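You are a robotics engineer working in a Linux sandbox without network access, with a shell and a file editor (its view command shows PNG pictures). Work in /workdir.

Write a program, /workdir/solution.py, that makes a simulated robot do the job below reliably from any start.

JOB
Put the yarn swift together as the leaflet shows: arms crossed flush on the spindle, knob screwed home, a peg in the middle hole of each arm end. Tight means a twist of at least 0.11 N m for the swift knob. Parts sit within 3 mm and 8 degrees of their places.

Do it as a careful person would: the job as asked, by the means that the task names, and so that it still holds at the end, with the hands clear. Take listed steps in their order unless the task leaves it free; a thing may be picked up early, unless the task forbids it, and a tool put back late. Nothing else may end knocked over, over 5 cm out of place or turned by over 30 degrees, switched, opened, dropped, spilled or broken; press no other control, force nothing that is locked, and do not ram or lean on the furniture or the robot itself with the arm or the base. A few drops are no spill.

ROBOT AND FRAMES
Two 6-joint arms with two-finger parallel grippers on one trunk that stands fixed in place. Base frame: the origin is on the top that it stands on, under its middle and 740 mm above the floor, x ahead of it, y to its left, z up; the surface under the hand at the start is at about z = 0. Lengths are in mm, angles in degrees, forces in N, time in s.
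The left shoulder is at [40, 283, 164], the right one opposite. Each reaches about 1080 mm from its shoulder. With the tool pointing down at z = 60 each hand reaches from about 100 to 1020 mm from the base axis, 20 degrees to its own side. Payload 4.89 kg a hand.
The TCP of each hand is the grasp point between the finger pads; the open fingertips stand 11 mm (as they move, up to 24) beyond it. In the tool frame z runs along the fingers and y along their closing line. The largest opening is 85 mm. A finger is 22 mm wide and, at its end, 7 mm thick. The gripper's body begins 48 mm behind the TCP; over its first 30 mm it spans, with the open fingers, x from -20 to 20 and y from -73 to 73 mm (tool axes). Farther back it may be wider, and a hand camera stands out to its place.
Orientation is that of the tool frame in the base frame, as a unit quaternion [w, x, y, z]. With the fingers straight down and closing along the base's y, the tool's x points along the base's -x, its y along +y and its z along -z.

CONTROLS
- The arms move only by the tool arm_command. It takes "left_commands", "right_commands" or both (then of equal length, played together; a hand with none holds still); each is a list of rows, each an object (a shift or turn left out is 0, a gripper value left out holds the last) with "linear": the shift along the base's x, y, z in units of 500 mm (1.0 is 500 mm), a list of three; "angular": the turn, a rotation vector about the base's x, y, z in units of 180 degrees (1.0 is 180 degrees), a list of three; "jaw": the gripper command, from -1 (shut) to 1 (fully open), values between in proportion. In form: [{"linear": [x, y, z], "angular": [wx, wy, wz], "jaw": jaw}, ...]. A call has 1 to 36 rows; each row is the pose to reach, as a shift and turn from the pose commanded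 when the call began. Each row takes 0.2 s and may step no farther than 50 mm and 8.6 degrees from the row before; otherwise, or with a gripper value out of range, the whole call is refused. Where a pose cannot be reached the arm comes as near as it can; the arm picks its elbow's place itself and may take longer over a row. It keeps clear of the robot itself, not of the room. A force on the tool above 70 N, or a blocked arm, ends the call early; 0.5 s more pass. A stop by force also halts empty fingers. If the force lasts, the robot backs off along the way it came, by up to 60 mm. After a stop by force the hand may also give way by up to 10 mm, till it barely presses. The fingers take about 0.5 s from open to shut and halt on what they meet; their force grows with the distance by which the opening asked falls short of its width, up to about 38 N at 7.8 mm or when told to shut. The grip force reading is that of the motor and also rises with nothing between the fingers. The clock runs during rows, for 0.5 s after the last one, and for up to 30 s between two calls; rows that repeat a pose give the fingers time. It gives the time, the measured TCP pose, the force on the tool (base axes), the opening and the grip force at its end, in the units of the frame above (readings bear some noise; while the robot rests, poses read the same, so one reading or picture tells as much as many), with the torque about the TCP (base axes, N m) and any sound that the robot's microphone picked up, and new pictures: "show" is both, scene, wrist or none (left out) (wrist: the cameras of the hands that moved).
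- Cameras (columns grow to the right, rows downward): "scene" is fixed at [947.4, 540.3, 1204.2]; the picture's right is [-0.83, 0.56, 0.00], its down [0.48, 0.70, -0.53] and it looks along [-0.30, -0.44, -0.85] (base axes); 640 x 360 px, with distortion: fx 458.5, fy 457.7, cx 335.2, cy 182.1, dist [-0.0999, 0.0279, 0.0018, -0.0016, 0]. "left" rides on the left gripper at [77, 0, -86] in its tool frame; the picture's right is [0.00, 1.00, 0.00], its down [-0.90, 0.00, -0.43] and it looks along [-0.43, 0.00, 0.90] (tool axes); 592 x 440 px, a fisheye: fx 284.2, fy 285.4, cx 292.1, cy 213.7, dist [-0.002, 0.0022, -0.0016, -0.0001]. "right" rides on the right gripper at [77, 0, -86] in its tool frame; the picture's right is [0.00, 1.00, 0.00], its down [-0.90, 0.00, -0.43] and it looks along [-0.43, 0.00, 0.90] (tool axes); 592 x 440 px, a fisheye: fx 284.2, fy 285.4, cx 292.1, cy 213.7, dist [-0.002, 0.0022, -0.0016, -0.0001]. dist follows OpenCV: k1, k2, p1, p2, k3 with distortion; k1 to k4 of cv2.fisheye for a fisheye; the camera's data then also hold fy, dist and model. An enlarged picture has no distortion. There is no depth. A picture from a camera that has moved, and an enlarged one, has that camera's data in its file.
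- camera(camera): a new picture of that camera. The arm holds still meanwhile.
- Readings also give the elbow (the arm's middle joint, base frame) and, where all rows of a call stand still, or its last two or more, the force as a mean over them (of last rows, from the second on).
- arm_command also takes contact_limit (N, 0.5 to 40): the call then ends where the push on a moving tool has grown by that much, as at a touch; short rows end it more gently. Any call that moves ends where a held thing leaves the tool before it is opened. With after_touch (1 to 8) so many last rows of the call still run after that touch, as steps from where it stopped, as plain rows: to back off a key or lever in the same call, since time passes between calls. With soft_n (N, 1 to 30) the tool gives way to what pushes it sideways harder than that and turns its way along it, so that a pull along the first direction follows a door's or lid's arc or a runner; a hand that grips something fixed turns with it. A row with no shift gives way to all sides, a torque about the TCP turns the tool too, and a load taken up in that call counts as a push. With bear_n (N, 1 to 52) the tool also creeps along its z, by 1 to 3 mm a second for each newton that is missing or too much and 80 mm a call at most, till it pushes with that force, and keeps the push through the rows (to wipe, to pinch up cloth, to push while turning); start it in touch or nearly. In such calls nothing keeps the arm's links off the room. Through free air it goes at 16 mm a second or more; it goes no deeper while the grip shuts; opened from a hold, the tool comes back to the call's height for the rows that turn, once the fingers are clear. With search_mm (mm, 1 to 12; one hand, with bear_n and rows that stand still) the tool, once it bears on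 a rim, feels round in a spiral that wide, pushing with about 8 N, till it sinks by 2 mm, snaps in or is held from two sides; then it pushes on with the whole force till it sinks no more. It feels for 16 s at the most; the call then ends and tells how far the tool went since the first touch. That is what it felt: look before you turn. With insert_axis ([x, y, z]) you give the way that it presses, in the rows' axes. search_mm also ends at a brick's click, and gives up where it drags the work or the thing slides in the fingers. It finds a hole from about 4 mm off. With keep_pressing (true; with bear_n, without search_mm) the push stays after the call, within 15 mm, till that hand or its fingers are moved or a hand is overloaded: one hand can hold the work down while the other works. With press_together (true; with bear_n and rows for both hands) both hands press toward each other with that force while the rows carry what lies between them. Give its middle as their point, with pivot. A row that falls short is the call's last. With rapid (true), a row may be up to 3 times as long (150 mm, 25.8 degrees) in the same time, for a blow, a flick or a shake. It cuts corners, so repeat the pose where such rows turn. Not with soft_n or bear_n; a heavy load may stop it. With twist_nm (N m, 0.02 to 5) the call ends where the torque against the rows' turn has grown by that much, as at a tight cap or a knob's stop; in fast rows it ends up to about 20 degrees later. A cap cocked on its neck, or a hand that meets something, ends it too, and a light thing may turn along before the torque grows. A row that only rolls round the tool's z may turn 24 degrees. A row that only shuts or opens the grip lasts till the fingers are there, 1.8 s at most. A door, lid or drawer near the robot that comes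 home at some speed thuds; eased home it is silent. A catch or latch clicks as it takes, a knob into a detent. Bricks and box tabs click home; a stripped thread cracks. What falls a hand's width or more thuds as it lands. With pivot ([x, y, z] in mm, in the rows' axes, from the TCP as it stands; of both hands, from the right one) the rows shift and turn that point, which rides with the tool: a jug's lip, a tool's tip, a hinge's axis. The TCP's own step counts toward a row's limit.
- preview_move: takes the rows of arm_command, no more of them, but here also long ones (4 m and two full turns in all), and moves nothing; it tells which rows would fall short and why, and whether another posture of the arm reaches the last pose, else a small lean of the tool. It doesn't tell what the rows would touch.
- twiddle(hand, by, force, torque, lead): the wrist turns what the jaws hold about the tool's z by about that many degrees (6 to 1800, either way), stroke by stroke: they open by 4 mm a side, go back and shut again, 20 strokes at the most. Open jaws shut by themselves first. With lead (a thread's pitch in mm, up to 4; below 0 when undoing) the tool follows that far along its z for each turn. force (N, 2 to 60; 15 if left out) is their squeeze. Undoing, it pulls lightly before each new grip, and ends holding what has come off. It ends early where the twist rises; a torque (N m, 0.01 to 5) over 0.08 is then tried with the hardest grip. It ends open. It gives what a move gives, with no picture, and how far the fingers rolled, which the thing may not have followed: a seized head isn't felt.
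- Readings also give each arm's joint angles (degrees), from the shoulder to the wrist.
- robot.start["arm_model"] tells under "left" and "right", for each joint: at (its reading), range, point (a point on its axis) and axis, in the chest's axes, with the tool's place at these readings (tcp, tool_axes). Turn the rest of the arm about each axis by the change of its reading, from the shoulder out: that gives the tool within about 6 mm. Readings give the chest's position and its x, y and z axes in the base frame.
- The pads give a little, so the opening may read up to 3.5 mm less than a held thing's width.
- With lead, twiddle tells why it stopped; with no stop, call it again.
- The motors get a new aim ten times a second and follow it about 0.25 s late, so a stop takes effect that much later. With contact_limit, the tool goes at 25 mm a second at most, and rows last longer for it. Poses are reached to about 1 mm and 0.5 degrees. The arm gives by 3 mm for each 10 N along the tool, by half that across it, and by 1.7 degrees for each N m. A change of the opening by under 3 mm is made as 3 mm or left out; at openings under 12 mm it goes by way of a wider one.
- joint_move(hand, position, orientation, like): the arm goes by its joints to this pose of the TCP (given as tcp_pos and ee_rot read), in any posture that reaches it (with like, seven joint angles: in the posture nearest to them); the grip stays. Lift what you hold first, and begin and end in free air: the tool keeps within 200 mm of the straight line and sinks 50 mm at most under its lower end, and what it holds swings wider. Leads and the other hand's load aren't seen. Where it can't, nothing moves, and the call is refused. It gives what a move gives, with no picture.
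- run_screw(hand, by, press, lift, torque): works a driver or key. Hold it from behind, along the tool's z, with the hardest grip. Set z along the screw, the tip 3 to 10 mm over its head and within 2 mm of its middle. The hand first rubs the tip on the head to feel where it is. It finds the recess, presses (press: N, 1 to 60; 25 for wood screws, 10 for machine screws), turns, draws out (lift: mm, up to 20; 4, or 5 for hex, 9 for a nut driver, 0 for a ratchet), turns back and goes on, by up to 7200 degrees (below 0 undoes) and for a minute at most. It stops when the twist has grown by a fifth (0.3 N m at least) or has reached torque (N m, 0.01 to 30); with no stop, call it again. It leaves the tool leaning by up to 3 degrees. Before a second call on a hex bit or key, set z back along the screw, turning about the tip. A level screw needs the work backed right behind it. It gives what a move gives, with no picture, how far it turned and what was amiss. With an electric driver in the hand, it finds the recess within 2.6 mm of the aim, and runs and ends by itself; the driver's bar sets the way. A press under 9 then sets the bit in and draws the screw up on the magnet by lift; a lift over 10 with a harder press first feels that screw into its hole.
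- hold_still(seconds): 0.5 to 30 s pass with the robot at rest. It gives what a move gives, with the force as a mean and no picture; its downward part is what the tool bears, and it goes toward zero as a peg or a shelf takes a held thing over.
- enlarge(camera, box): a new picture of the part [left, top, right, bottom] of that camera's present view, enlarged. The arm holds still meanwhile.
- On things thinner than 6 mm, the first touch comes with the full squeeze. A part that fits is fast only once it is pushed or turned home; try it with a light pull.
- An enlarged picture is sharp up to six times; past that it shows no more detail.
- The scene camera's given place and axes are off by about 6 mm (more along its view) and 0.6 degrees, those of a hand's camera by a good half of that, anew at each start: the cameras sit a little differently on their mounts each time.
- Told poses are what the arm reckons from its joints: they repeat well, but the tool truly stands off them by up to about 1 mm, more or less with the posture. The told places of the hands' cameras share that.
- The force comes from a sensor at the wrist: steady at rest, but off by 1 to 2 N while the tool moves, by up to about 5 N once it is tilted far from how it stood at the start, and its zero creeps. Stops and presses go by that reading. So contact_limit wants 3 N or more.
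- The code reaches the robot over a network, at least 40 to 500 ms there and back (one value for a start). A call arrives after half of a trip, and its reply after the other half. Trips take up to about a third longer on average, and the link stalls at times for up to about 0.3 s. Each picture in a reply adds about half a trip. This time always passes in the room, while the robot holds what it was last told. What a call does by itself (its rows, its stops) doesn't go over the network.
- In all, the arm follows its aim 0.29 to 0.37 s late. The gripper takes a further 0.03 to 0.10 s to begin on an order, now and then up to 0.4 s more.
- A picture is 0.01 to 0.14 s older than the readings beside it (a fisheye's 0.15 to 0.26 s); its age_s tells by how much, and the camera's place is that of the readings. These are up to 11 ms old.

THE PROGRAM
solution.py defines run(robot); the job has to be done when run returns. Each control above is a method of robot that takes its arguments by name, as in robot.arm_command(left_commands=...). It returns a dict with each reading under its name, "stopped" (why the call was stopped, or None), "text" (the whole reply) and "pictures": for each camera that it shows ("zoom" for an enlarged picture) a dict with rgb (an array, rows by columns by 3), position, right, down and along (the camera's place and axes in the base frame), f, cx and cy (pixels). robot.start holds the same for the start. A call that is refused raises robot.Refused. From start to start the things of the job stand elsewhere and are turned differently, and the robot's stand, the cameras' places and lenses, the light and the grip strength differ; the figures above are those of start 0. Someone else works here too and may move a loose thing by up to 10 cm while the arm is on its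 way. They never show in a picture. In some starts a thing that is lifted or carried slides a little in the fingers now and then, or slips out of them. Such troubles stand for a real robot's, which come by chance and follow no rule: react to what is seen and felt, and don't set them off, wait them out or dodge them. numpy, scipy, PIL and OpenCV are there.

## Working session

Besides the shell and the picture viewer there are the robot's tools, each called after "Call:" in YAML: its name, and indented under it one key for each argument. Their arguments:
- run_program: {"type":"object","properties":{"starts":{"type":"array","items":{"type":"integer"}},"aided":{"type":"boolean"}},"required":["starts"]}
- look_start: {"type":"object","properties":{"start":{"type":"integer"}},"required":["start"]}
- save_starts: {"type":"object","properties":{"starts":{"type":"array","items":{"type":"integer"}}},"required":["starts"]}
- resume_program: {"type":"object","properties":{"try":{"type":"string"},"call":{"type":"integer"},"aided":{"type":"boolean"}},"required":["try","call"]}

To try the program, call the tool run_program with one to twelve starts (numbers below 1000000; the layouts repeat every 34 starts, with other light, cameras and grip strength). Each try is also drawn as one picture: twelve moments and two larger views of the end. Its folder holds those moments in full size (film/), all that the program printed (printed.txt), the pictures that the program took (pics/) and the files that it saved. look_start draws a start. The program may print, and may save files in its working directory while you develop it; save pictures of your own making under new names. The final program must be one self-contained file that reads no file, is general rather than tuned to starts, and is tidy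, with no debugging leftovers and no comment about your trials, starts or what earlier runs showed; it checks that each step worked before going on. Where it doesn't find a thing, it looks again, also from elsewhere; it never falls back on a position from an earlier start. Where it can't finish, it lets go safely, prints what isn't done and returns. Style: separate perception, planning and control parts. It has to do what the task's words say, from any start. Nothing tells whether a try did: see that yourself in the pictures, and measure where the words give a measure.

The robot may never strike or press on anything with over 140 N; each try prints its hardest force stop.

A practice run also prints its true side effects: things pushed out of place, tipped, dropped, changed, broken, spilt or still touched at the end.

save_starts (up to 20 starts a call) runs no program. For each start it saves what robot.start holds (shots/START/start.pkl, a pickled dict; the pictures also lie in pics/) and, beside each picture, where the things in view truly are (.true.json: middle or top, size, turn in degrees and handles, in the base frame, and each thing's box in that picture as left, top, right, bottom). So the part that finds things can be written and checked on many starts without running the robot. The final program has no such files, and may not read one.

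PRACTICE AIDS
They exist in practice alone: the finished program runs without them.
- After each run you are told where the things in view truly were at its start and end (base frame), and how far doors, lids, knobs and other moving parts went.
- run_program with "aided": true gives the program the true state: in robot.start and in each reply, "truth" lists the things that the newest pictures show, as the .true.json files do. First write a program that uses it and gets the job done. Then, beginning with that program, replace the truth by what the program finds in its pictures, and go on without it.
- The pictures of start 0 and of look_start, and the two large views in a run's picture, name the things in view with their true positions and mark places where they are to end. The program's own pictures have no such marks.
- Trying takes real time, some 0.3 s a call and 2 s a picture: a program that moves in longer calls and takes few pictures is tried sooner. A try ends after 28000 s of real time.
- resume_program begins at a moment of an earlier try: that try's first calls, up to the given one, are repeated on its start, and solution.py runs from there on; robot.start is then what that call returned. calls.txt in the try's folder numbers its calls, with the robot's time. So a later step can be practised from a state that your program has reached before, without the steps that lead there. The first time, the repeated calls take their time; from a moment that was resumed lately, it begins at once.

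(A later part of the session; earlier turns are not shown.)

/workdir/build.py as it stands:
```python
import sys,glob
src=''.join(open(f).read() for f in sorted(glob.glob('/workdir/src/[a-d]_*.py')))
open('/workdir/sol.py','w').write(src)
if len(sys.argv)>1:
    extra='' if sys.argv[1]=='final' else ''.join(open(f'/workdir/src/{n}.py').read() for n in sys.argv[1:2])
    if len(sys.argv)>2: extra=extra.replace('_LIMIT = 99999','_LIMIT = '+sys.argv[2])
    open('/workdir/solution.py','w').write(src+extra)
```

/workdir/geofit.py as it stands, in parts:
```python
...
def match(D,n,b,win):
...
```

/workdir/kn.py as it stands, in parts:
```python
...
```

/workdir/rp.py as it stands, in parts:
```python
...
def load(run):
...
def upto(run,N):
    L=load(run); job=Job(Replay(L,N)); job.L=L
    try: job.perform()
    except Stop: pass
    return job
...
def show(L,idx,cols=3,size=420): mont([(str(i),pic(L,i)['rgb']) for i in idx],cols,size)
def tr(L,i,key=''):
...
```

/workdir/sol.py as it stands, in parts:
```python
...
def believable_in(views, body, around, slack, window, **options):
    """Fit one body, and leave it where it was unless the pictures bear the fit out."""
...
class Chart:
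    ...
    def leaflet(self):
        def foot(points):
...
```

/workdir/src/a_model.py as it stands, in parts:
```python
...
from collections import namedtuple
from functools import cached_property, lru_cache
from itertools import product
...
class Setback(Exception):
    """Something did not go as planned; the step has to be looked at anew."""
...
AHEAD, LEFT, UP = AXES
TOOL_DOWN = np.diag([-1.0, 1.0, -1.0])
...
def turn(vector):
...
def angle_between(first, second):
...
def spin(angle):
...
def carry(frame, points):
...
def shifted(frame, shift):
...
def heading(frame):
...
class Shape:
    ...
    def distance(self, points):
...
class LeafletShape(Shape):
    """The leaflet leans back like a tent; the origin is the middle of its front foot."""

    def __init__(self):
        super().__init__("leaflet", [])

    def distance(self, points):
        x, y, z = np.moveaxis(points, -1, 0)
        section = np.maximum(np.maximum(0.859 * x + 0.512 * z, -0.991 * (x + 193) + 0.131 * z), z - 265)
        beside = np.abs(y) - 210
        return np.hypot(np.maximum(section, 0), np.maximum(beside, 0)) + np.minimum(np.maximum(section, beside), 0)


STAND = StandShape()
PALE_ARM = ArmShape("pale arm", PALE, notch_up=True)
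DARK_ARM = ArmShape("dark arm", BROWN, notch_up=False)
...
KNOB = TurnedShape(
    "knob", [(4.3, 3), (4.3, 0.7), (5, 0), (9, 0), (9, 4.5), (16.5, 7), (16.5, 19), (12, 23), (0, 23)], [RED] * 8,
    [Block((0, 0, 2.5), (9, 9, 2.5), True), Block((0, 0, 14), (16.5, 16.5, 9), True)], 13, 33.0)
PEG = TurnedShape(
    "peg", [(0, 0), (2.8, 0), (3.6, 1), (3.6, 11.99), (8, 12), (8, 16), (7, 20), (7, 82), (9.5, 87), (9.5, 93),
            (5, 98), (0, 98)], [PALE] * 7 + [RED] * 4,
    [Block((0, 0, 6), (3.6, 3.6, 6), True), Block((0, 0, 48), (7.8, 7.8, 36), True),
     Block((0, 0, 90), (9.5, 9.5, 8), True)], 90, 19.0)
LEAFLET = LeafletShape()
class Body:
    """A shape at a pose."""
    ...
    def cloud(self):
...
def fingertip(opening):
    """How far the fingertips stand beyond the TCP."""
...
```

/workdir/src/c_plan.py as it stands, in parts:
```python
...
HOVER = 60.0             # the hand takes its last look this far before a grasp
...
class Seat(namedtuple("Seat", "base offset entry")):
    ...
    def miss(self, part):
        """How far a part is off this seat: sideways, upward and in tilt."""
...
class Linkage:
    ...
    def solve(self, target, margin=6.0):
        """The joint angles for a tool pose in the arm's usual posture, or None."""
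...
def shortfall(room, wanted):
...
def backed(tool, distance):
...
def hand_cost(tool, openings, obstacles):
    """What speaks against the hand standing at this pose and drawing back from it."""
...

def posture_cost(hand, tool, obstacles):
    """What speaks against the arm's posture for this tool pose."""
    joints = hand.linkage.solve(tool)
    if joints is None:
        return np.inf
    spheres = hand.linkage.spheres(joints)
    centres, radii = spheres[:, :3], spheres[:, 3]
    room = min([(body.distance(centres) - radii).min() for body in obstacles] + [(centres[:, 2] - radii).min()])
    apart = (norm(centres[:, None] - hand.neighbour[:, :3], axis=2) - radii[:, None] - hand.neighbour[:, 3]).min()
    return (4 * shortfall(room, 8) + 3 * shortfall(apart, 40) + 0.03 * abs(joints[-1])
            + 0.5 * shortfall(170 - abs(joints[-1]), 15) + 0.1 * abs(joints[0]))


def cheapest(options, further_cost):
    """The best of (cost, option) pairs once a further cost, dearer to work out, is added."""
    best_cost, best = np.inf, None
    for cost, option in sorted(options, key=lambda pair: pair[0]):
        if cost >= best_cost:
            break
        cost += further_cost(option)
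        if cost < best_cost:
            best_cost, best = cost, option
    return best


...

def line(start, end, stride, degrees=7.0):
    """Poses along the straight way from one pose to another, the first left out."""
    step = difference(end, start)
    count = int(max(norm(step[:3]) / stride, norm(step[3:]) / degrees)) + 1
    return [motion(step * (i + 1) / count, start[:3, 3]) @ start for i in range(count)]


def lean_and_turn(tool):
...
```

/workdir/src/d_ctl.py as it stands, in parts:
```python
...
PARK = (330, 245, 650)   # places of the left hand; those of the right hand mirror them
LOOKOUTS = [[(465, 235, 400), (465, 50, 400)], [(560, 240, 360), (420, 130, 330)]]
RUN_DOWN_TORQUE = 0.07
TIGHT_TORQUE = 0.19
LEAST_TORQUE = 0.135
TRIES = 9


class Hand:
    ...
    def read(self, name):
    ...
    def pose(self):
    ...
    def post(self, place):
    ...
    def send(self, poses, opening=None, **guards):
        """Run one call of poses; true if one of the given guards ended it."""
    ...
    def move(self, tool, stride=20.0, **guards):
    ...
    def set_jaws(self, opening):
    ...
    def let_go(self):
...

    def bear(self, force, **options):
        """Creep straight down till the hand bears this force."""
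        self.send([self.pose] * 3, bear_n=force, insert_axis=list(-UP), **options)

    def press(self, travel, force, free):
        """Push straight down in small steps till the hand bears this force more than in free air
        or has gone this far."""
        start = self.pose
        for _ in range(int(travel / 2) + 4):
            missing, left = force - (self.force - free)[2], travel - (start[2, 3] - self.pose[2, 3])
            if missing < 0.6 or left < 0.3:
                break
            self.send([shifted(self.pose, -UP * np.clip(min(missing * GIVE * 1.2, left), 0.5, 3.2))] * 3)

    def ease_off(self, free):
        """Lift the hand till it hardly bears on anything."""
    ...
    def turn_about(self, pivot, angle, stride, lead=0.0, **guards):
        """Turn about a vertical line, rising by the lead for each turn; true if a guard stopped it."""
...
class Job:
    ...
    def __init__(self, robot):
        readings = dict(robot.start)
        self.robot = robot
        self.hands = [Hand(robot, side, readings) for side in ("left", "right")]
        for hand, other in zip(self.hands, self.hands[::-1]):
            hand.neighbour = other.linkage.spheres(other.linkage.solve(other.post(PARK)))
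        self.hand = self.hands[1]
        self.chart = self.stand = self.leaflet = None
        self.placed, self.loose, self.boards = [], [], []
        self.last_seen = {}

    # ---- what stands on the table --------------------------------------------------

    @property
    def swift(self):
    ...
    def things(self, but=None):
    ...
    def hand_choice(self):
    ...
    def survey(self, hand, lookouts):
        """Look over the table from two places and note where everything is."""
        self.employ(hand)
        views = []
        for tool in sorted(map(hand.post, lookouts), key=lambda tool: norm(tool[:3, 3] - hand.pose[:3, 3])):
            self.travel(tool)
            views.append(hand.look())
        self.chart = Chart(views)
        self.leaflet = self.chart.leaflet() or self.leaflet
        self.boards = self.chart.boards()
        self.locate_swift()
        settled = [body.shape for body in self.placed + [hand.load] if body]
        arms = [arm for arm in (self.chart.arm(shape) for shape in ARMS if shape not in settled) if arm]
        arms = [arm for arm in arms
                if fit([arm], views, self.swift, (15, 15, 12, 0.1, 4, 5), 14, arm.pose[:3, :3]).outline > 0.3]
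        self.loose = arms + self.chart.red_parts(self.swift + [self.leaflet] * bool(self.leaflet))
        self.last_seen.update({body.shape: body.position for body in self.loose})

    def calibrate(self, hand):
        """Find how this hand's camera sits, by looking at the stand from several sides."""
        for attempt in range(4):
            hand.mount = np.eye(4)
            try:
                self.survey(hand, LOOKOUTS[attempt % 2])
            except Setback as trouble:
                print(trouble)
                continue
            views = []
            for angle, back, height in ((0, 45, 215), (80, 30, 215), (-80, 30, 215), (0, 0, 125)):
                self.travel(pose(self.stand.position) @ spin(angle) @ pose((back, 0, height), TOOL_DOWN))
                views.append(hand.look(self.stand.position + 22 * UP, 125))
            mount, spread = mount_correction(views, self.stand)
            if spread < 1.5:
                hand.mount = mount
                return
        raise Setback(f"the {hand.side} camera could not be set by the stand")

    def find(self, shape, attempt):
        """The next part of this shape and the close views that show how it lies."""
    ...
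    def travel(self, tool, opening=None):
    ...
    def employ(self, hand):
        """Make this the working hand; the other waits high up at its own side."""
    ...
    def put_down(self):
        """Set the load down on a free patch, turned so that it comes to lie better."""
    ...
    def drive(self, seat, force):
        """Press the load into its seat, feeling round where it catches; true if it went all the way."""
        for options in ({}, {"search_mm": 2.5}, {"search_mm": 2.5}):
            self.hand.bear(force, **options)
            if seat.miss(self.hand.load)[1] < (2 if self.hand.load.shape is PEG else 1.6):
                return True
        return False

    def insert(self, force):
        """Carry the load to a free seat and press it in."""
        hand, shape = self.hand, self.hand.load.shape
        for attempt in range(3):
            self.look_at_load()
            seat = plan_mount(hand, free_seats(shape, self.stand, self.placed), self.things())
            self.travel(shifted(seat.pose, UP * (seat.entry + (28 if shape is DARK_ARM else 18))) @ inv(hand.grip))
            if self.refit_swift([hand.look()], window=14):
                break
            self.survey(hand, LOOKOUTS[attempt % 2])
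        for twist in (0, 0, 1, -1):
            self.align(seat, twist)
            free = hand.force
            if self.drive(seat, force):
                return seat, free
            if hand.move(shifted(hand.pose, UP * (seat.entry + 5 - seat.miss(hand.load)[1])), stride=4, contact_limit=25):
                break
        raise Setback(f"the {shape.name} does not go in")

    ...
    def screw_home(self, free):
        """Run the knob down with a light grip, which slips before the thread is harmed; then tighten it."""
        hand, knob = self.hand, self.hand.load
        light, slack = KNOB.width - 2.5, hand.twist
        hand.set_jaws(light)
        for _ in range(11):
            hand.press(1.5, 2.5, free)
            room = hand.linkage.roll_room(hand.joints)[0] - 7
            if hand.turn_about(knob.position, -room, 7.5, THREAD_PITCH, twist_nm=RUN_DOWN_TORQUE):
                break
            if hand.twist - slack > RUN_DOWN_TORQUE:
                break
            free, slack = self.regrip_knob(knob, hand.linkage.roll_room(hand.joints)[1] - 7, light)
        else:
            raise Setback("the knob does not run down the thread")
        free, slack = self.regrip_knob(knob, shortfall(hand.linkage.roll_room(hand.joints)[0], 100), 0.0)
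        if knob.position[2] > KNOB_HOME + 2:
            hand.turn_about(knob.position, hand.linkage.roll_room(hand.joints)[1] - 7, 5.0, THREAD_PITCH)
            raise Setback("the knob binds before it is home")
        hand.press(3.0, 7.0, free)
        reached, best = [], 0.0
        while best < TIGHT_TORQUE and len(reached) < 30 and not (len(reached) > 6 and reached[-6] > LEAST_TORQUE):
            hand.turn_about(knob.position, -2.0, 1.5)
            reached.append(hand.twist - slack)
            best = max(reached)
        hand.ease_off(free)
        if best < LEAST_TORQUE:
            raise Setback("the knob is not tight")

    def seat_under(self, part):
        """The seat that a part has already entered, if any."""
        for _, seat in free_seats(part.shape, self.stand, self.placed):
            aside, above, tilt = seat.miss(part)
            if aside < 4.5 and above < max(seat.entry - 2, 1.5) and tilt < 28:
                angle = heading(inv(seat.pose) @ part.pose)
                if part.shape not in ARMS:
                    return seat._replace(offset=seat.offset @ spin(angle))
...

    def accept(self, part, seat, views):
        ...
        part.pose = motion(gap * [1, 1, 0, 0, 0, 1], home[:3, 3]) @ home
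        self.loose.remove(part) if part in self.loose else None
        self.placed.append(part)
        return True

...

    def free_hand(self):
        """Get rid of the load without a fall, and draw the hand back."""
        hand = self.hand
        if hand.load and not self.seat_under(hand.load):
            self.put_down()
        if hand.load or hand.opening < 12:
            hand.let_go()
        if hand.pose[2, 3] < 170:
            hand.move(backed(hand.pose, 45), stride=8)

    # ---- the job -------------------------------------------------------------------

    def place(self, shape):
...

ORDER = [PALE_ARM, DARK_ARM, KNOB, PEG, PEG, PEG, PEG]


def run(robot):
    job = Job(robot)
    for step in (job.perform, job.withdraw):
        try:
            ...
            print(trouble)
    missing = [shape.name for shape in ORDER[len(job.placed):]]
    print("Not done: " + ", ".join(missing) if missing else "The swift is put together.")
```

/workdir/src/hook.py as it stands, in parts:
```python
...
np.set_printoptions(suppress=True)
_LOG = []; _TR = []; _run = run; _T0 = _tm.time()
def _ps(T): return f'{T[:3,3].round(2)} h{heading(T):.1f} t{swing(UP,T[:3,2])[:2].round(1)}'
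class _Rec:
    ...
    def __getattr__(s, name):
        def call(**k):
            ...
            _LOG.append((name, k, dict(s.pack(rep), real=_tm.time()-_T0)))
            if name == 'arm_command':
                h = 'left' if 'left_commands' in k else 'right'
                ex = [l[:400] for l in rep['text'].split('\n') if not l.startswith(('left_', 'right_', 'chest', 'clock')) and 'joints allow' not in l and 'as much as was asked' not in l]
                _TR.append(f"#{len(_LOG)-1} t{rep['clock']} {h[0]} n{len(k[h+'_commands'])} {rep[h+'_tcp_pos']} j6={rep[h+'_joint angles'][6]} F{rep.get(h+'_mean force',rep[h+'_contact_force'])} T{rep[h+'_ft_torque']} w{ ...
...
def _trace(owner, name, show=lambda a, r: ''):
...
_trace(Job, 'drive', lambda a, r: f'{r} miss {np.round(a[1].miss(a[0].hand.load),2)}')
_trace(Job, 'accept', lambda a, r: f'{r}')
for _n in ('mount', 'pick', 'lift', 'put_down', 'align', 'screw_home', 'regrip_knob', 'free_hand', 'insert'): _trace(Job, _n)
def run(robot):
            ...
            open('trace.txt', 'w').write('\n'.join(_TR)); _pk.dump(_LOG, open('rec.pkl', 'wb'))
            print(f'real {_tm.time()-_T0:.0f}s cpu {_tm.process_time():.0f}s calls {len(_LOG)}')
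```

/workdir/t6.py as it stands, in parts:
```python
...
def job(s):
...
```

```bash
cd /workdir; python3 - <<'E'
s=open('src/c_plan.py').read()
def cut(a,b): return s[s.index(a):s.index(b)]
s=s.replace(cut("def posture_cost","def cheapest"),'''def posture_cost(hand, tool, obstacles):
    """What speaks against the arm's posture for this tool pose. A steep upper arm may nudge the
    leaflet along; a stretched one would bear down on it."""
    joints = hand.linkage.solve(tool)
    if joints is None:
        return np.inf
    spheres = hand.linkage.spheres(joints)
    centres, radii = spheres[:, :3], spheres[:, 3]
    room = min([(body.distance(centres) - radii).min() for body in obstacles] + [(centres[:, 2] - radii).min()])
    steep = angle_between(centres[1] - centres[0], UP) < 36
    if room < 0 and not steep:
        return np.inf
    apart = (norm(centres[:, None] - hand.neighbour[:, :3], axis=2) - radii[:, None] - hand.neighbour[:, 3]).min()
    return (4 * shortfall(room, 8 if steep else 25) + 3 * shortfall(apart, 40) + 0.03 * abs(joints[-1])
            + 0.5 * shortfall(170 - abs(joints[-1]), 15) + 0.1 * abs(joints[0]))


''')
s=s.replace('''def line(start, end''','''def leaflet_drift(leaflet, home):
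    """How far the leaflet's middle stands ahead of where it stood, and by how much it is turned."""
    middle = carry(inv(home) @ leaflet.pose, LEAFLET.middle)
    return middle[0] - LEAFLET.middle[0], heading(inv(home) @ leaflet.pose)


def plan_push(leaflet, home, hands, obstacles):
    """A hand and the first and last tool pose for pushing the leaflet home with shut fingers. A push
    off its middle turns it back as well."""
    ahead, turned = leaflet_drift(leaflet, home)
    best = np.clip(-np.radians(turned) * LEAFLET.gyration ** 2 / ahead, -150, 150)
    options = []
    for aside, yaw, lean in product(best + np.arange(-60, 61, 20), range(0, 360, 30), (0, 12, 25)):
        rotation = turn(LEFT * lean) @ turn(UP * yaw) @ TOOL_DOWN
        ends = [frame @ backed(pose((gap, aside, 13), rotation), fingertip(0)) for frame, gap in ((leaflet.pose, 18), (home, 3))]
        cost = abs(aside - best) + hand_cost(ends[0], [0], obstacles + [leaflet])
        options += [(cost + extra, (hand, *ends)) for hand, extra in hands.items()]
    push = cheapest(options, lambda push: posture_cost(push[0], push[1], obstacles + [leaflet])
                    + posture_cost(push[0], push[2], obstacles + [Body(LEAFLET, home)]))
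    if push is None:
        raise Setback("there is no room to push the leaflet back")
    return push


def line(start, end''')
open('src/c_plan.py','w').write(s)

s=open('src/a_model.py').read()
s=s.replace('''the origin is the middle of its front foot."""
''','''the origin is the middle of its front foot."""
    middle = -96 * AHEAD
    gyration = 155.0
''')
open('src/a_model.py','w').write(s)

s=open('src/d_ctl.py').read()
s=s.replace(cut("    def bear(self","    def press(self"),'''    def bear(self, force, travel=0.0, search=None):
        """Creep straight down, about this far, till the hand bears this force; with a search
        width, feel round for a hole as well."""
        options = {"search_mm": search} if search else {}
        self.send([self.pose] * int(np.clip(travel / 3 + 9, 3, 36)), bear_n=force, insert_axis=list(-UP), **options)

''')
s=s.replace(cut("        for options in ({}","    def insert(self"),'''        hand = self.hand
        for search in (None, 2.0, 3.0):
            hand.bear(force, 0 if search else seat.miss(hand.load)[1] + 6 * (hand.load.shape is PEG), search)
            if seat.miss(hand.load)[1] < 1.6:
                return True
        return False

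''')
s=s.replace(cut("        reached, best = [], 0.0","    def seat_under"),'''        readings, steady = [0.0, 0.0], [0.0]
        while readings[-1] < STOP_TORQUE and steady[-1] < TIGHT_TORQUE and len(steady) < 45:
            hand.turn_about(knob.position, -1.6, 2.0)
            readings.append(hand.twist - slack)
            steady.append(np.median(readings[-3:]))
            if len(steady) > 10 and steady[-10] > LEAST_TORQUE:
                break
        hand.ease_off(free)
        if readings[-1] < STOP_TORQUE and max(steady) < LEAST_TORQUE:
            raise Setback("the knob is not tight")

''')
s=s.replace('''RUN_DOWN_TORQUE = 0.07
TIGHT_TORQUE = 0.19
LEAST_TORQUE = 0.135
TRIES = 9
''','''RUN_DOWN_TORQUE = 0.07   # N m at which the knob counts as run down
TIGHT_TORQUE = 0.175     # steady twist that is aimed at
LEAST_TORQUE = 0.135     # steady twist that will do where the fingers slip first
STOP_TORQUE = 0.24       # a single reading this high means that the knob has met its stop
LEAFLET_PLAY = 28.0      # a leaflet that the arms have nudged farther than this is pushed back
ORDER = [PALE_ARM, DARK_ARM, KNOB, PEG, PEG, PEG, PEG]
TRIES = 9
''')
s=s.replace('''ORDER = [PALE_ARM, DARK_ARM, KNOB, PEG, PEG, PEG, PEG]


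def run''','''def run''')
s=s.replace('''        self.leaflet = self.chart.leaflet() or self.leaflet
''','''        self.leaflet = self.chart.leaflet() or self.leaflet
        if self.leaflet and self.leaflet_home is None:
            self.leaflet_home = self.leaflet.pose
''')
s=s.replace("self.chart = self.stand = self.leaflet = None","self.chart = self.stand = self.leaflet = self.leaflet_home = None")
s=s.replace('''        self.loose.remove(part) if part in self.loose else None
''','''        self.loose = [body for body in self.loose if body is not part]
''')
s=s.replace(cut("    # ---- the job ---","def run(robot)"),'''    def straighten_leaflet(self):
        """The shoulders pass close by the leaflet; push it back if they have shifted it much."""
        for _ in range(3):
            self.survey(self.hand, LOOKOUTS[0])
            if not self.leaflet or leaflet_drift(self.leaflet, self.leaflet_home)[0] < LEAFLET_PLAY:
                return
            hand, first, last = plan_push(self.leaflet, self.leaflet_home, self.hand_choice(), self.things(but=self.leaflet))
            self.employ(hand)
            hand.set_jaws(0)
            self.travel(backed(first, HOVER))
            if not hand.move(first, stride=5, contact_limit=6):
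                hand.move(last, stride=4, contact_limit=15)
                hand.move(first, stride=8)
            hand.move(backed(hand.pose, HOVER))
            hand.set_jaws(45)

    def review(self):
        """Look the swift over; a peg that is not seen in its hole has to be seen to again."""
        self.survey(self.hand, LOOKOUTS[0])
        self.placed = [part for part in self.placed if part.shape is not PEG
                       or believable_in(self.chart.views, Body(PEG, part.pose), self.things(but=part), (3, 3, 1, 2, 2, 1), 4)]

    # ---- the job -------------------------------------------------------------------

    def attempt(self, step, *arguments):
        """Run a step; after a setback, get the hand free and give None."""
        for action in (lambda: step(*arguments), self.free_hand, self.free_hand, self.open_hand):
            try:
                return action()
            except (Setback, self.robot.Refused) as trouble:
                print(f"Setback: {trouble}")
        return None

    def complete(self):
        """Mount the missing parts in their order; true if all of them are in place."""
        while len(self.placed) < len(ORDER):
            shape = ORDER[len(self.placed)]
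            if not any(self.attempt(self.mount, shape, attempt) for attempt in range(TRIES)):
                return False
            if shape is KNOB:
                self.attempt(self.straighten_leaflet)
        return True

    def perform(self):
        if all(self.attempt(self.calibrate, hand) for hand in self.hands):
            for _ in range(3):
                if not self.complete():
                    break
                self.attempt(self.review)
                if len(self.placed) == len(ORDER):
                    break
            self.attempt(self.straighten_leaflet)
        self.attempt(lambda: self.travel(self.hand.post(PARK)))


''')
s=s.replace(cut("    for step in (job.perform","    missing = "),"    job.perform()\n")
s=s.replace('''                hand.mount = mount
                return
''','''                hand.mount = mount
                return True
''')
s=s.replace('''        if hand.load and not self.seat_under(hand.load):
            self.put_down()
        if hand.load or hand.opening < 12:
''','''        if hand.load and not self.seat_under(hand.load):
            self.put_down()
        self.open_hand()

    def open_hand(self):
        hand = self.hand
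        if hand.load or hand.opening < 12:
''')
open('src/d_ctl.py','w').write(s)
s=open('src/hook.py').read()
s=s.replace("'joints allow' not in l","'joints allow' not in l and 'so far' not in l").replace("l[:400]","l.replace('the commanded pose is now the measured one','').replace('since the first touch','')[:200]")
s=s.replace("'free_hand', 'insert')","'free_hand', 'insert', 'straighten_leaflet', 'review')")
s=s.replace("_trace(Job, 'accept'","_trace(_G, 'leaflet_drift', lambda a, r: f'{np.round(r,1)}')\n_trace(_G, 'plan_push', lambda a, r: f'{r[0].side} {r[1][:3,3].round()} {r[2][:3,3].round()} {[np.round(x) for x in lean_and_turn(r[1])]}')\n_trace(Job, 'accept'")
s=s.replace("            if name == 'arm_command':","            if rep.get('text') and any(w in rep['text'] for w in ('crack', 'leant')): _NOTE.add(rep['text'][max(rep['text'].find('crack'), rep['text'].find('leant'))-25:][:60].replace('\\n',' '))\n            if name == 'arm_command':")
s=s.replace("_LOG = []; _TR","_NOTE = set(); _LOG = []; _TR").replace("calls {len(_LOG)}')","calls {len(_LOG)}', sorted(_NOTE)[-2:] or '')")
open('src/hook.py','w').write(s)
E
python3 build.py; python3 - <<'E'
import sys; sys.path.insert(0,'/workdir')
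from rp import *
from t6 import job
J=job(9); J.stand=Body(STAND,pose((520,-70,0))@spin(9)); J.placed=[Body(PALE_ARM,pose((520,-70,41))@spin(9)),Body(DARK_ARM,pose((520,-70,41))@spin(99))]
home=pose((173,-110,0))@pose((96,0,0)); leaf=Body(LEAFLET,pose((219,-113,0))@spin(8)@pose((96,0,0)))
print(leaflet_drift(leaf,home)); t=time.time()
h,a,b=plan_push(leaf,home,J.hand_choice(),J.things()); print(h.side,a[:3,3],b[:3,3],lean_and_turn(a),time.time()-t, posture_cost(h,b,[Body(LEAFLET,home)]),hand_cost(a,[0],J.things()+[leaf]),a[:3,2])
E
```

```text
(np.float64(46.0), np.float64(8.0))
right [ 351.99 -167.95   34.56] [ 282.05 -182.92   34.56] (array([-3.48, 24.76,  0.  ]), np.float64(98.0)) 0.45334649085998535 3.9127950851743845 1.8169648733727186 [-0.42 -0.06 -0.91]
```

```bash
cd /workdir; python3 - <<'E'
s=open('src/d_ctl.py').read()
def cut(a,b): return s[s.index(a):s.index(b)]
s=s.replace(cut("    def free_hand(self)","    # ---- the job ---"),'''    def free_hand(self, put_down):
        """Get rid of the load without a fall, in the given way, and draw the hand back."""
        hand = self.hand
        if hand.load and not self.seat_under(hand.load):
            put_down()
        if hand.load or hand.opening < 12:
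            hand.let_go()
        if hand.pose[2, 3] < 170:
            hand.move(backed(hand.pose, 45), stride=8)

    def lower_load(self):
        hand = self.hand
        hand.move(shifted(hand.pose, -UP * hand.load.cloud[:, 2].min()), stride=5, contact_limit=5)

    def straighten_leaflet(self):
        """The shoulders pass close by the leaflet; push it back if they have shifted it much."""
        for _ in range(2):
            if not self.leaflet or leaflet_drift(self.leaflet, self.leaflet_home)[0] < LEAFLET_PLAY:
                return
            hand, first, last = plan_push(self.leaflet, self.leaflet_home, self.hand_choice(), self.things(but=self.leaflet))
            self.employ(hand)
            hand.set_jaws(0)
            self.travel(backed(first, HOVER))
            if not hand.move(first, stride=5, contact_limit=6):
                hand.move(last, stride=4, contact_limit=15)
                hand.move(first, stride=8)
            hand.move(backed(hand.pose, HOVER), opening=45)
            self.survey(hand, LOOKOUTS[0])

    def review(self):
        """Look the table over. A peg that is not seen in its hole has to be seen to again."""
        self.survey(self.hand, LOOKOUTS[0])
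        self.placed = [part for part in self.placed if part.shape is not PEG
                       or believable_in(self.chart.views, Body(PEG, part.pose), self.things(but=part), (3, 3, 1, 2, 2, 1), 4)]
        self.straighten_leaflet()

''')
s=s.replace(cut("    def attempt(self","def run(robot)"),'''    def attempt(self, step, *arguments):
        """Run a step and give its result; after a setback, get the hand free and give None."""
        remedies = [partial(self.free_hand, way) for way in (self.put_down, self.put_down, self.lower_load)]
        for action in [partial(step, *arguments)] + remedies:
            try:
                return action()
            except (Setback, self.robot.Refused) as trouble:
                print(f"Setback: {trouble}")
        return None

    def assemble(self):
        """Mount the missing parts in their order, till all are in place or one will not go."""
        for _ in range(2 * len(ORDER)):
            if len(self.placed) == len(ORDER):
                return
            shape = ORDER[len(self.placed)]
            if not any(self.attempt(self.mount, shape, attempt) for attempt in range(TRIES)):
                return
            if shape is KNOB or len(self.placed) == len(ORDER):
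                self.attempt(self.review)

    def perform(self):
        if all(self.attempt(self.calibrate, hand) for hand in self.hands):
            self.assemble()
        self.attempt(self.travel, self.hand.post(PARK))


''')
open('src/d_ctl.py','w').write(s)
s=open('src/a_model.py').read()
s=s.replace("import cached_property, lru_cache","import cached_property, lru_cache, partial")
open('src/a_model.py','w').write(s)
E
python3 build.py hook 600; echo "STOP_TORQUE = TIGHT_TORQUE = 9" >> solution.py; python3 -c "import solution"
cat > sm.py <<'E'
import sys,glob,re
for d in sorted(glob.glob(f'runs/{sys.argv[1]}*')):
    out=[];n=0;last=None
    for l in open(d+'/trace.txt'):
        l=l.rstrip()
        m=re.match(r'#(\d+)',l)
        if m: n=m[1]
        if l.startswith('> mount'): out.append(f'[{n}]{l[8:12]}')
        elif l.startswith('!'):
            t=l.split(': ',1)[1][:60]
            if t!=last: out.append(f'!{n} {t};')
            last=t
        elif l.startswith('> put_down'): out.append(f'put{n}')
        elif 'leaflet_drift' in l: out.append('drift'+l.split(':')[1])
        elif 'plan_push' in l: out.append(f'push{n}')
        elif 'went' in l: out.append('S' if 'sank' in l else 's')
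        if m: last=None
    print(d[5:],' '.join(out))
E
```

```text
(no output)
```

Call:
run_program:
  starts: [7,33,29,0,9,22,18,13]
  aided: true

```text
start 7: the program ran to its end; ended at 893 s after 398 calls; force stops 0; side effects: none; picture: runs/019_start7/film.png
truly, at the start (base frame, mm): swift stand middle [485.0, -63.0, 31.0], turned 31.0 degrees; pale arm middle [445.0, -380.0, 27.0], turned 159.0 degrees; dark arm middle [421.0, -463.0, 27.0], turned -11.0 degrees; swift peg middle [359.0, 157.0, 55.0], turned 97.0 degrees; swift peg middle [349.0, 236.0, 55.0], turned 97.0 degrees; swift peg middle [433.0, 166.0, 55.0], turned 97.0 degrees; swift peg middle [424.0, 245.0, 55.0], turned 97.0 degrees; swift knob middle [606.0, 150.0, 12.0], turned 175.0 degrees; swift peg board middle [428.0, 206.0, 9.0], turned 97.0 degrees; swift arm board middle [432.0, -413.0, 9.0], turned 69.0 degrees
truly, at the end (base frame, mm): swift stand middle [482.0, -61.0, 31.0], turned 31.0 degrees; pale arm middle [482.0, -61.0, 41.0], turned -149.0 degrees; dark arm middle [482.0, -61.0, 41.0], turned -59.0 degrees; swift peg middle [598.0, 7.0, 87.0], turned 58.0 degrees; swift peg middle [550.0, -176.0, 87.0], turned 138.0 degrees; swift peg middle [367.0, -129.0, 87.0], turned 58.0 degrees; swift peg middle [414.0, 54.0, 87.0], turned 128.0 degrees; swift knob middle [482.0, -61.0, 63.0], turned 27.0 degrees
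The swift is put together.
real 1265s cpu 86s calls 399

start 33: the program ran to its end; ended at 1030 s after 430 calls; force stops 0; side effects: none; picture: runs/019_start33/film.png
truly, at the start (base frame, mm): swift stand middle [501.0, -51.0, 31.0], turned 163.0 degrees; pale arm middle [514.0, -334.0, 27.0], turned -169.0 degrees; dark arm middle [517.0, -475.0, 14.0], turned -172.0 degrees; swift peg middle [454.0, 197.0, 55.0], turned 91.0 degrees; swift peg middle [452.0, 277.0, 55.0], turned 91.0 degrees; swift peg middle [529.0, 199.0, 55.0], turned 91.0 degrees; swift peg middle [527.0, 279.0, 55.0], turned 91.0 degrees; swift knob middle [615.0, 179.0, 30.0], turned 139.0 degrees; swift peg board middle [528.0, 239.0, 9.0], turned 91.0 degrees; swift arm board middle [521.0, -368.0, 9.0], turned 101.0 degrees; swift leaflet middle [219.0, -6.0, 133.0], turned 93.0 degrees
truly, at the end (base frame, mm): swift stand middle [504.0, -52.0, 31.0], turned 163.0 degrees; pale arm middle [504.0, -52.0, 41.0], turned 166.0 degrees; dark arm middle [504.0, -52.0, 41.0], turned -104.0 degrees; swift peg middle [375.0, -19.0, 87.0], turned 6.0 degrees; swift peg middle [452.0, 277.0, 55.0], turned 91.0 degrees; swift peg middle [472.0, -182.0, 87.0], turned 87.0 degrees; swift peg middle [520.0, 134.0, 19.0], turned -127.0 degrees; swift knob middle [504.0, -52.0, 63.0], turned -138.0 degrees
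Setback: the knob binds before it is home
Setback: the peg slipped out of the fingers
Setback: there is no room to take the peg
Setback: there is no room to take the peg
Setback: there is no room to take the peg
Setback: there is no room to take the peg
Setback: there is no room to take the peg
Setback: there is no room to take the peg
Setback: there is no room to take the peg
Setback: there is no room to take the peg
Not done: peg, peg
real 1324s cpu 115s calls 431

start 29: the program ran to its end; ended at 782 s after 356 calls; force stops 0; side effects: none; picture: runs/019_start29/film.png
truly, at the start (base frame, mm): swift stand middle [558.0, 6.0, 31.0], turned -100.0 degrees; pale arm middle [505.0, -322.0, 27.0], turned 174.0 degrees; dark arm middle [498.0, -392.0, 27.0], turned 174.0 degrees; swift peg middle [425.0, 197.0, 55.0], turned 99.0 degrees; swift peg middle [413.0, 276.0, 55.0], turned 99.0 degrees; swift peg middle [499.0, 208.0, 55.0], turned 99.0 degrees; swift peg middle [487.0, 287.0, 55.0], turned 99.0 degrees; swift knob middle [615.0, 340.0, 14.0], turned 83.0 degrees; swift peg board middle [493.0, 248.0, 9.0], turned 99.0 degrees; swift arm board middle [501.0, -357.0, 9.0], turned 84.0 degrees
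truly, at the end (base frame, mm): swift stand middle [555.0, 8.0, 31.0], turned -102.0 degrees; pale arm middle [554.0, 8.0, 41.0], turned -99.0 degrees; dark arm middle [555.0, 8.0, 41.0], turned -9.0 degrees; swift peg middle [687.0, -13.0, 87.0], turned 22.0 degrees; swift peg middle [576.0, 140.0, 87.0], turned 90.0 degrees; swift peg middle [533.0, -124.0, 87.0], turned 102.0 degrees; swift peg middle [423.0, 29.0, 87.0], turned 0.0 degrees; swift knob middle [555.0, 8.0, 63.0], turned 171.0 degrees
The swift is put together.
real 1183s cpu 75s calls 357

start 0: the program ran to its end; ended at 661 s after 329 calls; force stops 0; side effects: none; picture: runs/019_start0/film.png
truly, at the start (base frame, mm): swift stand middle [483.0, -63.0, 31.0], turned -79.0 degrees; pale arm middle [494.0, -302.0, 27.0], turned 173.0 degrees; dark arm middle [494.0, -431.0, 22.0], turned 2.0 degrees; swift peg middle [436.0, 209.0, 55.0], turned 100.0 degrees; swift peg middle [423.0, 287.0, 55.0], turned 100.0 degrees; swift peg middle [510.0, 221.0, 55.0], turned 100.0 degrees; swift peg middle [497.0, 300.0, 55.0], turned 100.0 degrees; swift knob middle [612.0, 253.0, 30.0], turned 134.0 degrees; swift peg board middle [503.0, 260.0, 9.0], turned 100.0 degrees; swift arm board middle [490.0, -337.0, 9.0], turned 83.0 degrees; swift leaflet middle [201.0, 14.0, 133.0], turned 90.0 degrees
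truly, at the end (base frame, mm): swift stand middle [483.0, -62.0, 31.0], turned -80.0 degrees; pale arm middle [483.0, -62.0, 41.0], turned -169.0 degrees; dark arm middle [483.0, -63.0, 41.0], turned -79.0 degrees; swift peg middle [509.0, -194.0, 87.0], turned 122.0 degrees; swift peg middle [614.0, -35.0, 87.0], turned 21.0 degrees; swift peg middle [352.0, -88.0, 87.0], turned 40.0 degrees; swift peg middle [457.0, 69.0, 87.0], turned 111.0 degrees; swift knob middle [483.0, -62.0, 63.0], turned -166.0 degrees
The swift is put together.
real 1050s cpu 70s calls 330

start 9: the program ran to its end; ended at 658 s after 324 calls; force stops 0; side effects: none; picture: runs/019_start9/film.png
truly, at the start (base frame, mm): swift stand middle [521.0, -69.0, 31.0], turned 9.0 degrees; pale arm middle [454.0, -389.0, 27.0], turned 176.0 degrees; dark arm middle [447.0, -477.0, 27.0], turned -177.0 degrees; swift peg middle [384.0, 141.0, 55.0], turned 104.0 degrees; swift peg middle [365.0, 219.0, 55.0], turned 104.0 degrees; swift peg middle [457.0, 159.0, 55.0], turned 104.0 degrees; swift peg middle [438.0, 237.0, 55.0], turned 104.0 degrees; swift knob middle [524.0, 165.0, 30.0], turned -73.0 degrees; swift leaflet middle [173.0, -110.0, 133.0], turned 90.0 degrees; swift peg board middle [447.0, 198.0, 9.0], turned 104.0 degrees; swift arm board middle [452.0, -424.0, 9.0], turned 86.0 degrees
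truly, at the end (base frame, mm): swift stand middle [521.0, -69.0, 31.0], turned 9.0 degrees; pale arm middle [522.0, -68.0, 41.0], turned 1.0 degrees; dark arm middle [461.0, -250.0, 9.0], turned -180.0 degrees; swift peg middle [384.0, 141.0, 55.0], turned 104.0 degrees; swift peg middle [365.0, 219.0, 55.0], turned 104.0 degrees; swift peg middle [457.0, 159.0, 55.0], turned 104.0 degrees; swift peg middle [438.0, 237.0, 55.0], turned 104.0 degrees; swift knob middle [524.0, 165.0, 30.0], turned -73.0 degrees
Setback: the swift is no longer where it was
Setback: the swift is no longer where it was
Setback: the swift is no longer where it was
Setback: the swift is no longer where it was
Setback: the swift is no longer where it was
Setback: the swift is no longer where it was
Setback: the swift is no longer where it was
Setback: the swift is no longer where it was
Setback: the swift is no longer where it was
Not done: dark arm, knob, peg, peg, peg, peg
real 894s cpu 63s calls 325 ['0.0] the right upper arm leant on something, up to 5 N chest']

start 22: the program ran to its end; ended at 855 s after 395 calls; force stops 0; side effects: none; picture: runs/019_start22/film.png
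truly, at the start (base frame, mm): swift stand middle [514.0, -48.0, 31.0], turned -70.0 degrees; pale arm middle [500.0, -339.0, 27.0], turned 164.0 degrees; dark arm middle [481.0, -407.0, 27.0], turned 164.0 degrees; swift peg middle [457.0, 202.0, 55.0], turned 91.0 degrees; swift peg middle [455.0, 282.0, 55.0], turned 91.0 degrees; swift peg middle [532.0, 204.0, 55.0], turned 91.0 degrees; swift peg middle [530.0, 284.0, 55.0], turned 91.0 degrees; swift knob middle [645.0, 233.0, 30.0], turned 64.0 degrees; swift arm board middle [491.0, -373.0, 9.0], turned 74.0 degrees; swift peg board middle [531.0, 244.0, 9.0], turned 91.0 degrees; swift leaflet middle [208.0, 74.0, 133.0], turned 101.0 degrees
truly, at the end (base frame, mm): swift stand middle [518.0, -48.0, 31.0], turned -71.0 degrees; pale arm middle [517.0, -48.0, 41.0], turned 109.0 degrees; dark arm middle [518.0, -48.0, 41.0], turned -161.0 degrees; swift peg middle [391.0, -92.0, 87.0], turned 151.0 degrees; swift peg middle [473.0, 78.0, 87.0], turned 71.0 degrees; swift peg middle [562.0, -174.0, 87.0], turned 71.0 degrees; swift peg middle [644.0, -5.0, 87.0], turned 151.0 degrees; swift knob middle [518.0, -48.0, 63.0], turned -68.0 degrees
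Setback: the pale arm slipped out of the fingers
The swift is put together.
real 1216s cpu 96s calls 396

start 18: the program ran to its end; ended at 669 s after 341 calls; force stops 0; side effects: none; picture: runs/019_start18/film.png
truly, at the start (base frame, mm): swift stand middle [543.0, -112.0, 31.0], turned -158.0 degrees; pale arm middle [482.0, -324.0, 27.0], turned 6.0 degrees; dark arm middle [492.0, -419.0, 27.0], turned -173.0 degrees; swift peg middle [414.0, 214.0, 55.0], turned 94.0 degrees; swift peg middle [408.0, 293.0, 55.0], turned 94.0 degrees; swift peg middle [489.0, 219.0, 55.0], turned 94.0 degrees; swift peg middle [483.0, 299.0, 55.0], turned 94.0 degrees; swift knob middle [538.0, 228.0, 30.0], turned 112.0 degrees; swift peg board middle [486.0, 259.0, 9.0], turned 94.0 degrees; swift arm board middle [488.0, -384.0, 9.0], turned 97.0 degrees; swift leaflet middle [199.0, 90.0, 133.0], turned 92.0 degrees
truly, at the end (base frame, mm): swift stand middle [543.0, -112.0, 31.0], turned -159.0 degrees; pale arm middle [543.0, -112.0, 41.0], turned 21.0 degrees; dark arm middle [542.0, -112.0, 41.0], turned 111.0 degrees; swift peg middle [494.0, 12.0, 87.0], turned 116.0 degrees; swift peg middle [667.0, -63.0, 87.0], turned 146.0 degrees; swift peg middle [418.0, -161.0, 87.0], turned 46.0 degrees; swift peg middle [591.0, -236.0, 87.0], turned 76.0 degrees; swift knob middle [543.0, -112.0, 63.0], turned -77.0 degrees
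The swift is put together.
real 1022s cpu 66s calls 342

start 13: the program ran to its end; ended at 575 s after 235 calls; force stops 0; side effects: none; picture: runs/019_start13/film.png
truly, at the start (base frame, mm): swift stand middle [499.0, -95.0, 31.0], turned -120.0 degrees; pale arm middle [502.0, -323.0, 27.0], turned -12.0 degrees; dark arm middle [511.0, -404.0, 27.0], turned 170.0 degrees; swift peg middle [445.0, 211.0, 55.0], turned 102.0 degrees; swift peg middle [428.0, 290.0, 55.0], turned 102.0 degrees; swift peg middle [518.0, 227.0, 55.0], turned 102.0 degrees; swift peg middle [502.0, 305.0, 55.0], turned 102.0 degrees; swift knob middle [610.0, 326.0, 30.0], turned 14.0 degrees; swift peg board middle [510.0, 266.0, 9.0], turned 102.0 degrees; swift arm board middle [516.0, -369.0, 9.0], turned 80.0 degrees
truly, at the end (base frame, mm): swift stand middle [499.0, -95.0, 31.0], turned -120.0 degrees; pale arm middle [499.0, -95.0, 41.0], turned -30.0 degrees; dark arm middle [421.0, -582.0, 9.0], turned 179.0 degrees; swift peg middle [445.0, 211.0, 55.0], turned 102.0 degrees; swift peg middle [428.0, 290.0, 55.0], turned 102.0 degrees; swift peg middle [518.0, 227.0, 55.0], turned 102.0 degrees; swift peg middle [502.0, 305.0, 55.0], turned 102.0 degrees; swift knob middle [610.0, 326.0, 30.0], turned 14.0 degrees
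Setback: the dark arm slipped out of the fingers
Setback: no dark arm was found
Setback: no dark arm was found
Setback: no dark arm was found
Setback: no dark arm was found
Setback: no dark arm was found
Setback: no dark arm was found
Not done: dark arm, knob, peg, peg, peg, peg
real 734s cpu 94s calls 236
```

```bash
cd /workdir; python3 sm.py 019; python3 kn.py 019
```

```text
019_start0 [28]pale [57]dark S [85]knob drift [-4.  0.] [206]peg [235]peg [266]peg [295]peg drift [-4.  0.]
019_start13 [28]pale [57]dark !75 the dark arm slipped out of the fingers; [77]dark put94 [102]dark put119 [127]dark !144 no dark arm was found; [144]dark !162 no dark arm was found; [162]dark !180 no dark arm was found; [180]dark !198 no dark arm was found; [198]dark !216 no dark arm was found; [216]dark !234 no dark arm was found;
019_start18 [28]pale S [56]dark S [84]knob drift [3.9 0. ] [212]peg [242]peg [273]peg [303]peg drift [3.9 0. ]
019_start22 [28]pale !44 the pale arm slipped out of the fingers; [46]pale S [75]dark S [103]knob put122 [130]knob drift [-0.5  0. ] [258]peg [291]peg [322]peg [355]peg drift [-0.5  0. ]
019_start29 [28]pale S S S s [75]dark S [104]knob drift [8.2 4. ] [233]peg [264]peg [293]peg [322]peg drift [8.2 4. ]
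019_start33 [28]pale S [56]dark put73 [81]dark S [109]knob !146 the knob binds before it is home; [148]knob drift [7.9 0. ] [262]peg [295]peg [328]peg !350 the peg slipped out of the fingers; [352]peg !360 there is no room to take the peg; [361]peg !373 there is no room to take the peg; [373]peg !381 there is no room to take the peg; [381]peg !389 there is no room to take the peg; [389]peg !398 there is no room to take the peg; [398]peg !407 there is no room to take the peg; [407]peg !416 there is no room to take the peg; [416]peg !429 there is no room to take the peg;
019_start7 [28]pale S [58]dark S [86]knob put104 [112]knob put129 [137]knob drift [19.9  4. ] [265]peg [294]peg [327]peg [358]peg drift [19.9  4. ]
019_start9 [28]pale [60]dark !81 the swift is no longer where it was; put81 [91]dark !111 the swift is no longer where it was; put111 [120]dark !140 the swift is no longer where it was; put140 [149]dark !169 the swift is no longer where it was; put169 [179]dark !199 the swift is no longer where it was; put199 [207]dark !227 the swift is no longer where it was; put227 [236]dark !256 the swift is no longer where it was; put256 [265]dark !285 the swift is no longer where it was; put285 [294]dark !314 the swift is no longer where it was; put314
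019_start0 regrips 7 grip 37.7 22:-0.1 22:0.02 22:0.05 21:0.11 19:0.12 18:0.14 16:0.16 15:0.14 13:0.16 12:0.19 10:0.19 8:0.18 7:0.2 5:0.19 4:0.39 2:0.43 2:0.32 2:0.19
019_start18 regrips 7 grip 22.8 -22:-0.07 -22:-0.04 -22:-0.01 -22:0.0 -21:0.07 -19:0.1 -17:0.1 -16:0.09 -14:0.11 -13:0.06 -11:0.14 -10:0.14 -8:0.14 -6:0.18 -5:0.14 -3:0.14 -2:0.17 -0:0.18 1:0.13 3:0.11 4:0.09 4:0.04
019_start22 regrips 7 grip 36.5 -12:-0.09 -12:-0.02 -12:-0.02 -12:-0.03 -11:0.1 -9:0.14 -8:0.12 -6:0.14 -4:0.15 -3:0.17 -1:0.2 0:0.17 2:0.15 4:0.16 5:0.17 7:0.18 8:0.15 9:0.08 9:-0.02 9:-0.1
019_start29 regrips 7 grip 31.1 28:-0.09 28:-0.02 28:-0.02 28:-0.02 26:0.06 25:0.07 23:0.11 22:0.08 20:0.1 18:0.1 17:0.1 15:0.14 13:0.12 12:0.14 10:0.13 9:0.18 7:0.13 6:0.08 4:0.23 3:0.32 1:0.32 -0:0.35 -2:0.3 -2:0.25 -2:0.14
019_start33 regrips 8 grip 26.8 -142:-0.08 -75:0.03 -75:0.04 -76:0.15 -78:0.15 -79:0.18 -81:0.2 -82:0.2 -84:0.21 -86:0.23 -87:0.23 -89:0.22 -90:0.23 -92:0.22 -94:0.3 -95:0.3 -95:0.22 -95:0.2
019_start7 regrips 7 grip 42.8 24:-0.09 24:-0.04 24:-0.06 24:-0.05 22:0.04 21:0.06 20:0.05 18:0.11 16:0.08 15:0.09 13:0.12 12:0.15 10:0.17 8:0.19 7:0.13 5:0.17 4:0.17 2:0.14 0:0.14 -1:0.17 -3:0.17 -4:0.19 -4:-0.01 -4:-0.02
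```

```bash
cd /workdir; cat > seg.sh <<'E'
#!/bin/bash
# seg.sh run from to : trace between calls
awk -v a=$2 -v b=$3 '/^#/{n=substr($1,2)+0} n>=a&&n<=b' runs/$1/trace.txt | grep -v -E '^#[0-9]+ (camera|enlarge)|^> watch_load' | sed 's/np.float64//g; s/array//g; s/  */ /g' | cut -c1-${4:-170}
E
chmod +x seg.sh; ./seg.sh 019_start33 343 361 260; python3 - <<'E'
from rp import *
L=load('019_start33')
for i in (346,347,348,349,350,358): print(i,L[i][0],tr(L,i,'peg'))
idx=[i for i in range(347,361) if L[i][0]!='arm_command']; print(idx); show(L,idx[:6],3,450)
E
```

```text
#343 t817.6 l n3 [527.6, 277.6, 151.9] j6=1.1 F[0.59, 0.12, 0.97] T[0.0, 0.11, 0.06] w35.3 g0.1 
#344 t820.8 l n11 [527.0, 277.1, 107.5] j6=1.2 F[0.21, -0.71, 1.29] T[0.1, 0.0, 0.06] w35.3 g0.0 
 fit: pegx1 [527.16 277.63 5.28] h-0.0 t[-0.1 0.1] o0.96 e0.96 n222
#346 t823.1 l n3 [527.6, 277.7, 104.4] j6=0.9 F[0.41, -0.78, 0.69] T[0.18, 0.08, 0.07] w35.3 g0.0 
#347 t824.9 l n3 [527.6, 277.6, 104.5] j6=0.8 F[0.45, -0.65, 1.03] T[0.11, 0.08, 0.08] w18.7 g26.8 
> lift 
#348 t827.4 l n7 [527.2, 278.1, 126.0] j6=0.7 F[0.25, 0.04, 0.08] T[-0.01, 0.06, 0.02] w18.7 g26.5 
> insert 
 fit: pegx1 [526.46 278.06 27.19] h-0.0 t[0.4 0.2] o0.96 e0.93 n162
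 watch_load: [ -1.13 0.55 -98.8 ] h0.1 t[0.7 0.4]
#350 t831.1 l n15 [533.4, 145.7, 165.8] j6=6.5 F[0.6, -0.1, 0.5] T[-0.01, 0.1, 0.06] w0.0 g20.1 ['stopped in row 10 (left hand): the held thing left the tool; ']
! insert: the peg slipped out of the fingers
! mount: the peg slipped out of the fingers
> free_hand 
#351 t832.9 l n3 [533.4, 145.7, 165.8] j6=6.5 F[0.3, 0.3, 0.58] T[-0.02, 0.04, 0.07] w10.8 g0.1 
#352 t835.5 l n8 [533.3, 145.6, 211.3] j6=6.5 F[0.0, -0.07, 0.52] T[0.03, 0.01, 0.03] w10.8 g0.1 
> mount peg
> survey 
#353 t838.3 l n9 [419.6, 130.0, 329.7] j6=22.0 F[0.34, -0.21, 1.07] T[0.05, 0.15, 0.05] w10.8 g0.1 
#355 t841.8 l n9 [560.5, 240.7, 359.7] j6=5.1 F[0.92, -0.2, 1.02] T[0.09, 0.11, 0.07] w10.8 g0.0 
 fit: standx6 [503.91 -54.65 0. ] h73.3 t[0. 0.] o0.85 e0.89 n2891
 fit: standx6 [504.16 -54.38 -0.01] h166.0 t[0. 0.] o0.40 e0.84 n2708
 fit: standx6 [503.87 -54.94 0.02] h-106.8 t[0. 0.] o0.55 e0.75 n2761
 fit: standx6 [504.47 -54.81 -0.02] h-17.4 t[0. 0.] o0.44 e0.82 n2747
 survey: stand [504 -55 0]; pale arm [504 -55 41]; dark arm [504 -55 41]; knob [504 -55 51]; peg [ 472 -186 38]; peg [375 -16 38]; peg [452 275 5]; peg [525 178 31]; board [526 236 0]; board [ 518 -362 0]; leaflet [312 -12 0]
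#357 t849.9 l n9 [538.0, 145.1, 205.5] j6=15.8 F[0.57, -0.24, 0.54] T[-0.03, 0.07, 0.07] w10.8 g0.0 
#359 t853.0 l n7 [537.8, 34.8, 204.4] j6=26.2 F[0.17, -0.87, 0.42] T[0.1, -0.03, 0.04] w10.8 g0.1 
 best: peg [527.75 179.73 30.79] h-10.3 t[102.8 -15.5] o0.97 e0.90 n500
> pick peg
! plan_grasp: there is no room to take the peg
! pick: there is no room to take the peg
! mount: there is no room to take the peg
> free_hand 
#361 t855.7 l n3 [537.8, 34.9, 204.4] j6=26.2 F[0.03, -0.57, 0.27] T[0.1, -0.02, 0.04] w22.1 g0.2 
> mount peg
> survey 
346 arm_command [('peg', [375.0, -19.0, 87.0], 6.0, 2), ('peg', [452.0, 277.0, 55.0], 91.0, 0), ('peg', [472.0, -182.0, 87.0], 87.0, 2), ('peg', [527.0, 279.0, 55.0], 91.0, 0), ('peg board', [528.0, 239.0, 9.0], 91.0, 0)]
347 arm_command [('peg', [375.0, -19.0, 87.0], 6.0, 2), ('peg', [452.0, 277.0, 55.0], 91.0, 0), ('peg', [472.0, -182.0, 87.0], 87.0, 2), ('peg', [526.0, 278.0, 55.0], 92.0, 1), ('peg board', [528.0, 239.0, 9.0], 91.0, 0)]
348 arm_command [('peg', [375.0, -19.0, 87.0], 6.0, 2), ('peg', [452.0, 277.0, 55.0], 91.0, 0), ('peg', [472.0, -182.0, 87.0], 87.0, 2), ('peg', [526.0, 279.0, 77.0], 92.0, 1), ('peg board', [528.0, 239.0, 9.0], 91.0, 0)]
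349 enlarge [('peg', [375.0, -19.0, 87.0], 6.0, 2), ('peg', [452.0, 277.0, 55.0], 91.0, 0), ('peg', [472.0, -182.0, 87.0], 87.0, 2), ('peg', [526.0, 279.0, 77.0], 92.0, 1), ('peg board', [528.0, 239.0, 9.0], 91.0, 0)]
350 arm_command [('peg', [375.0, -19.0, 87.0], 6.0, 2), ('peg', [452.0, 277.0, 55.0], 91.0, 0), ('peg', [472.0, -182.0, 87.0], 87.0, 2), ('peg', [518.0, 130.0, 19.0], -153.0, 102), ('peg board', [528.0, 239.0, 9.0], 91.0, 0)]
358 enlarge [('peg', [375.0, -19.0, 87.0], 6.0, 2), ('peg', [452.0, 277.0, 55.0], 91.0, 0), ('peg', [472.0, -182.0, 87.0], 87.0, 2), ('peg', [520.0, 134.0, 19.0], -127.0, 103), ('peg board', [528.0, 239.0, 9.0], 91.0, 0)]
[349, 354, 356, 358, 360]
```

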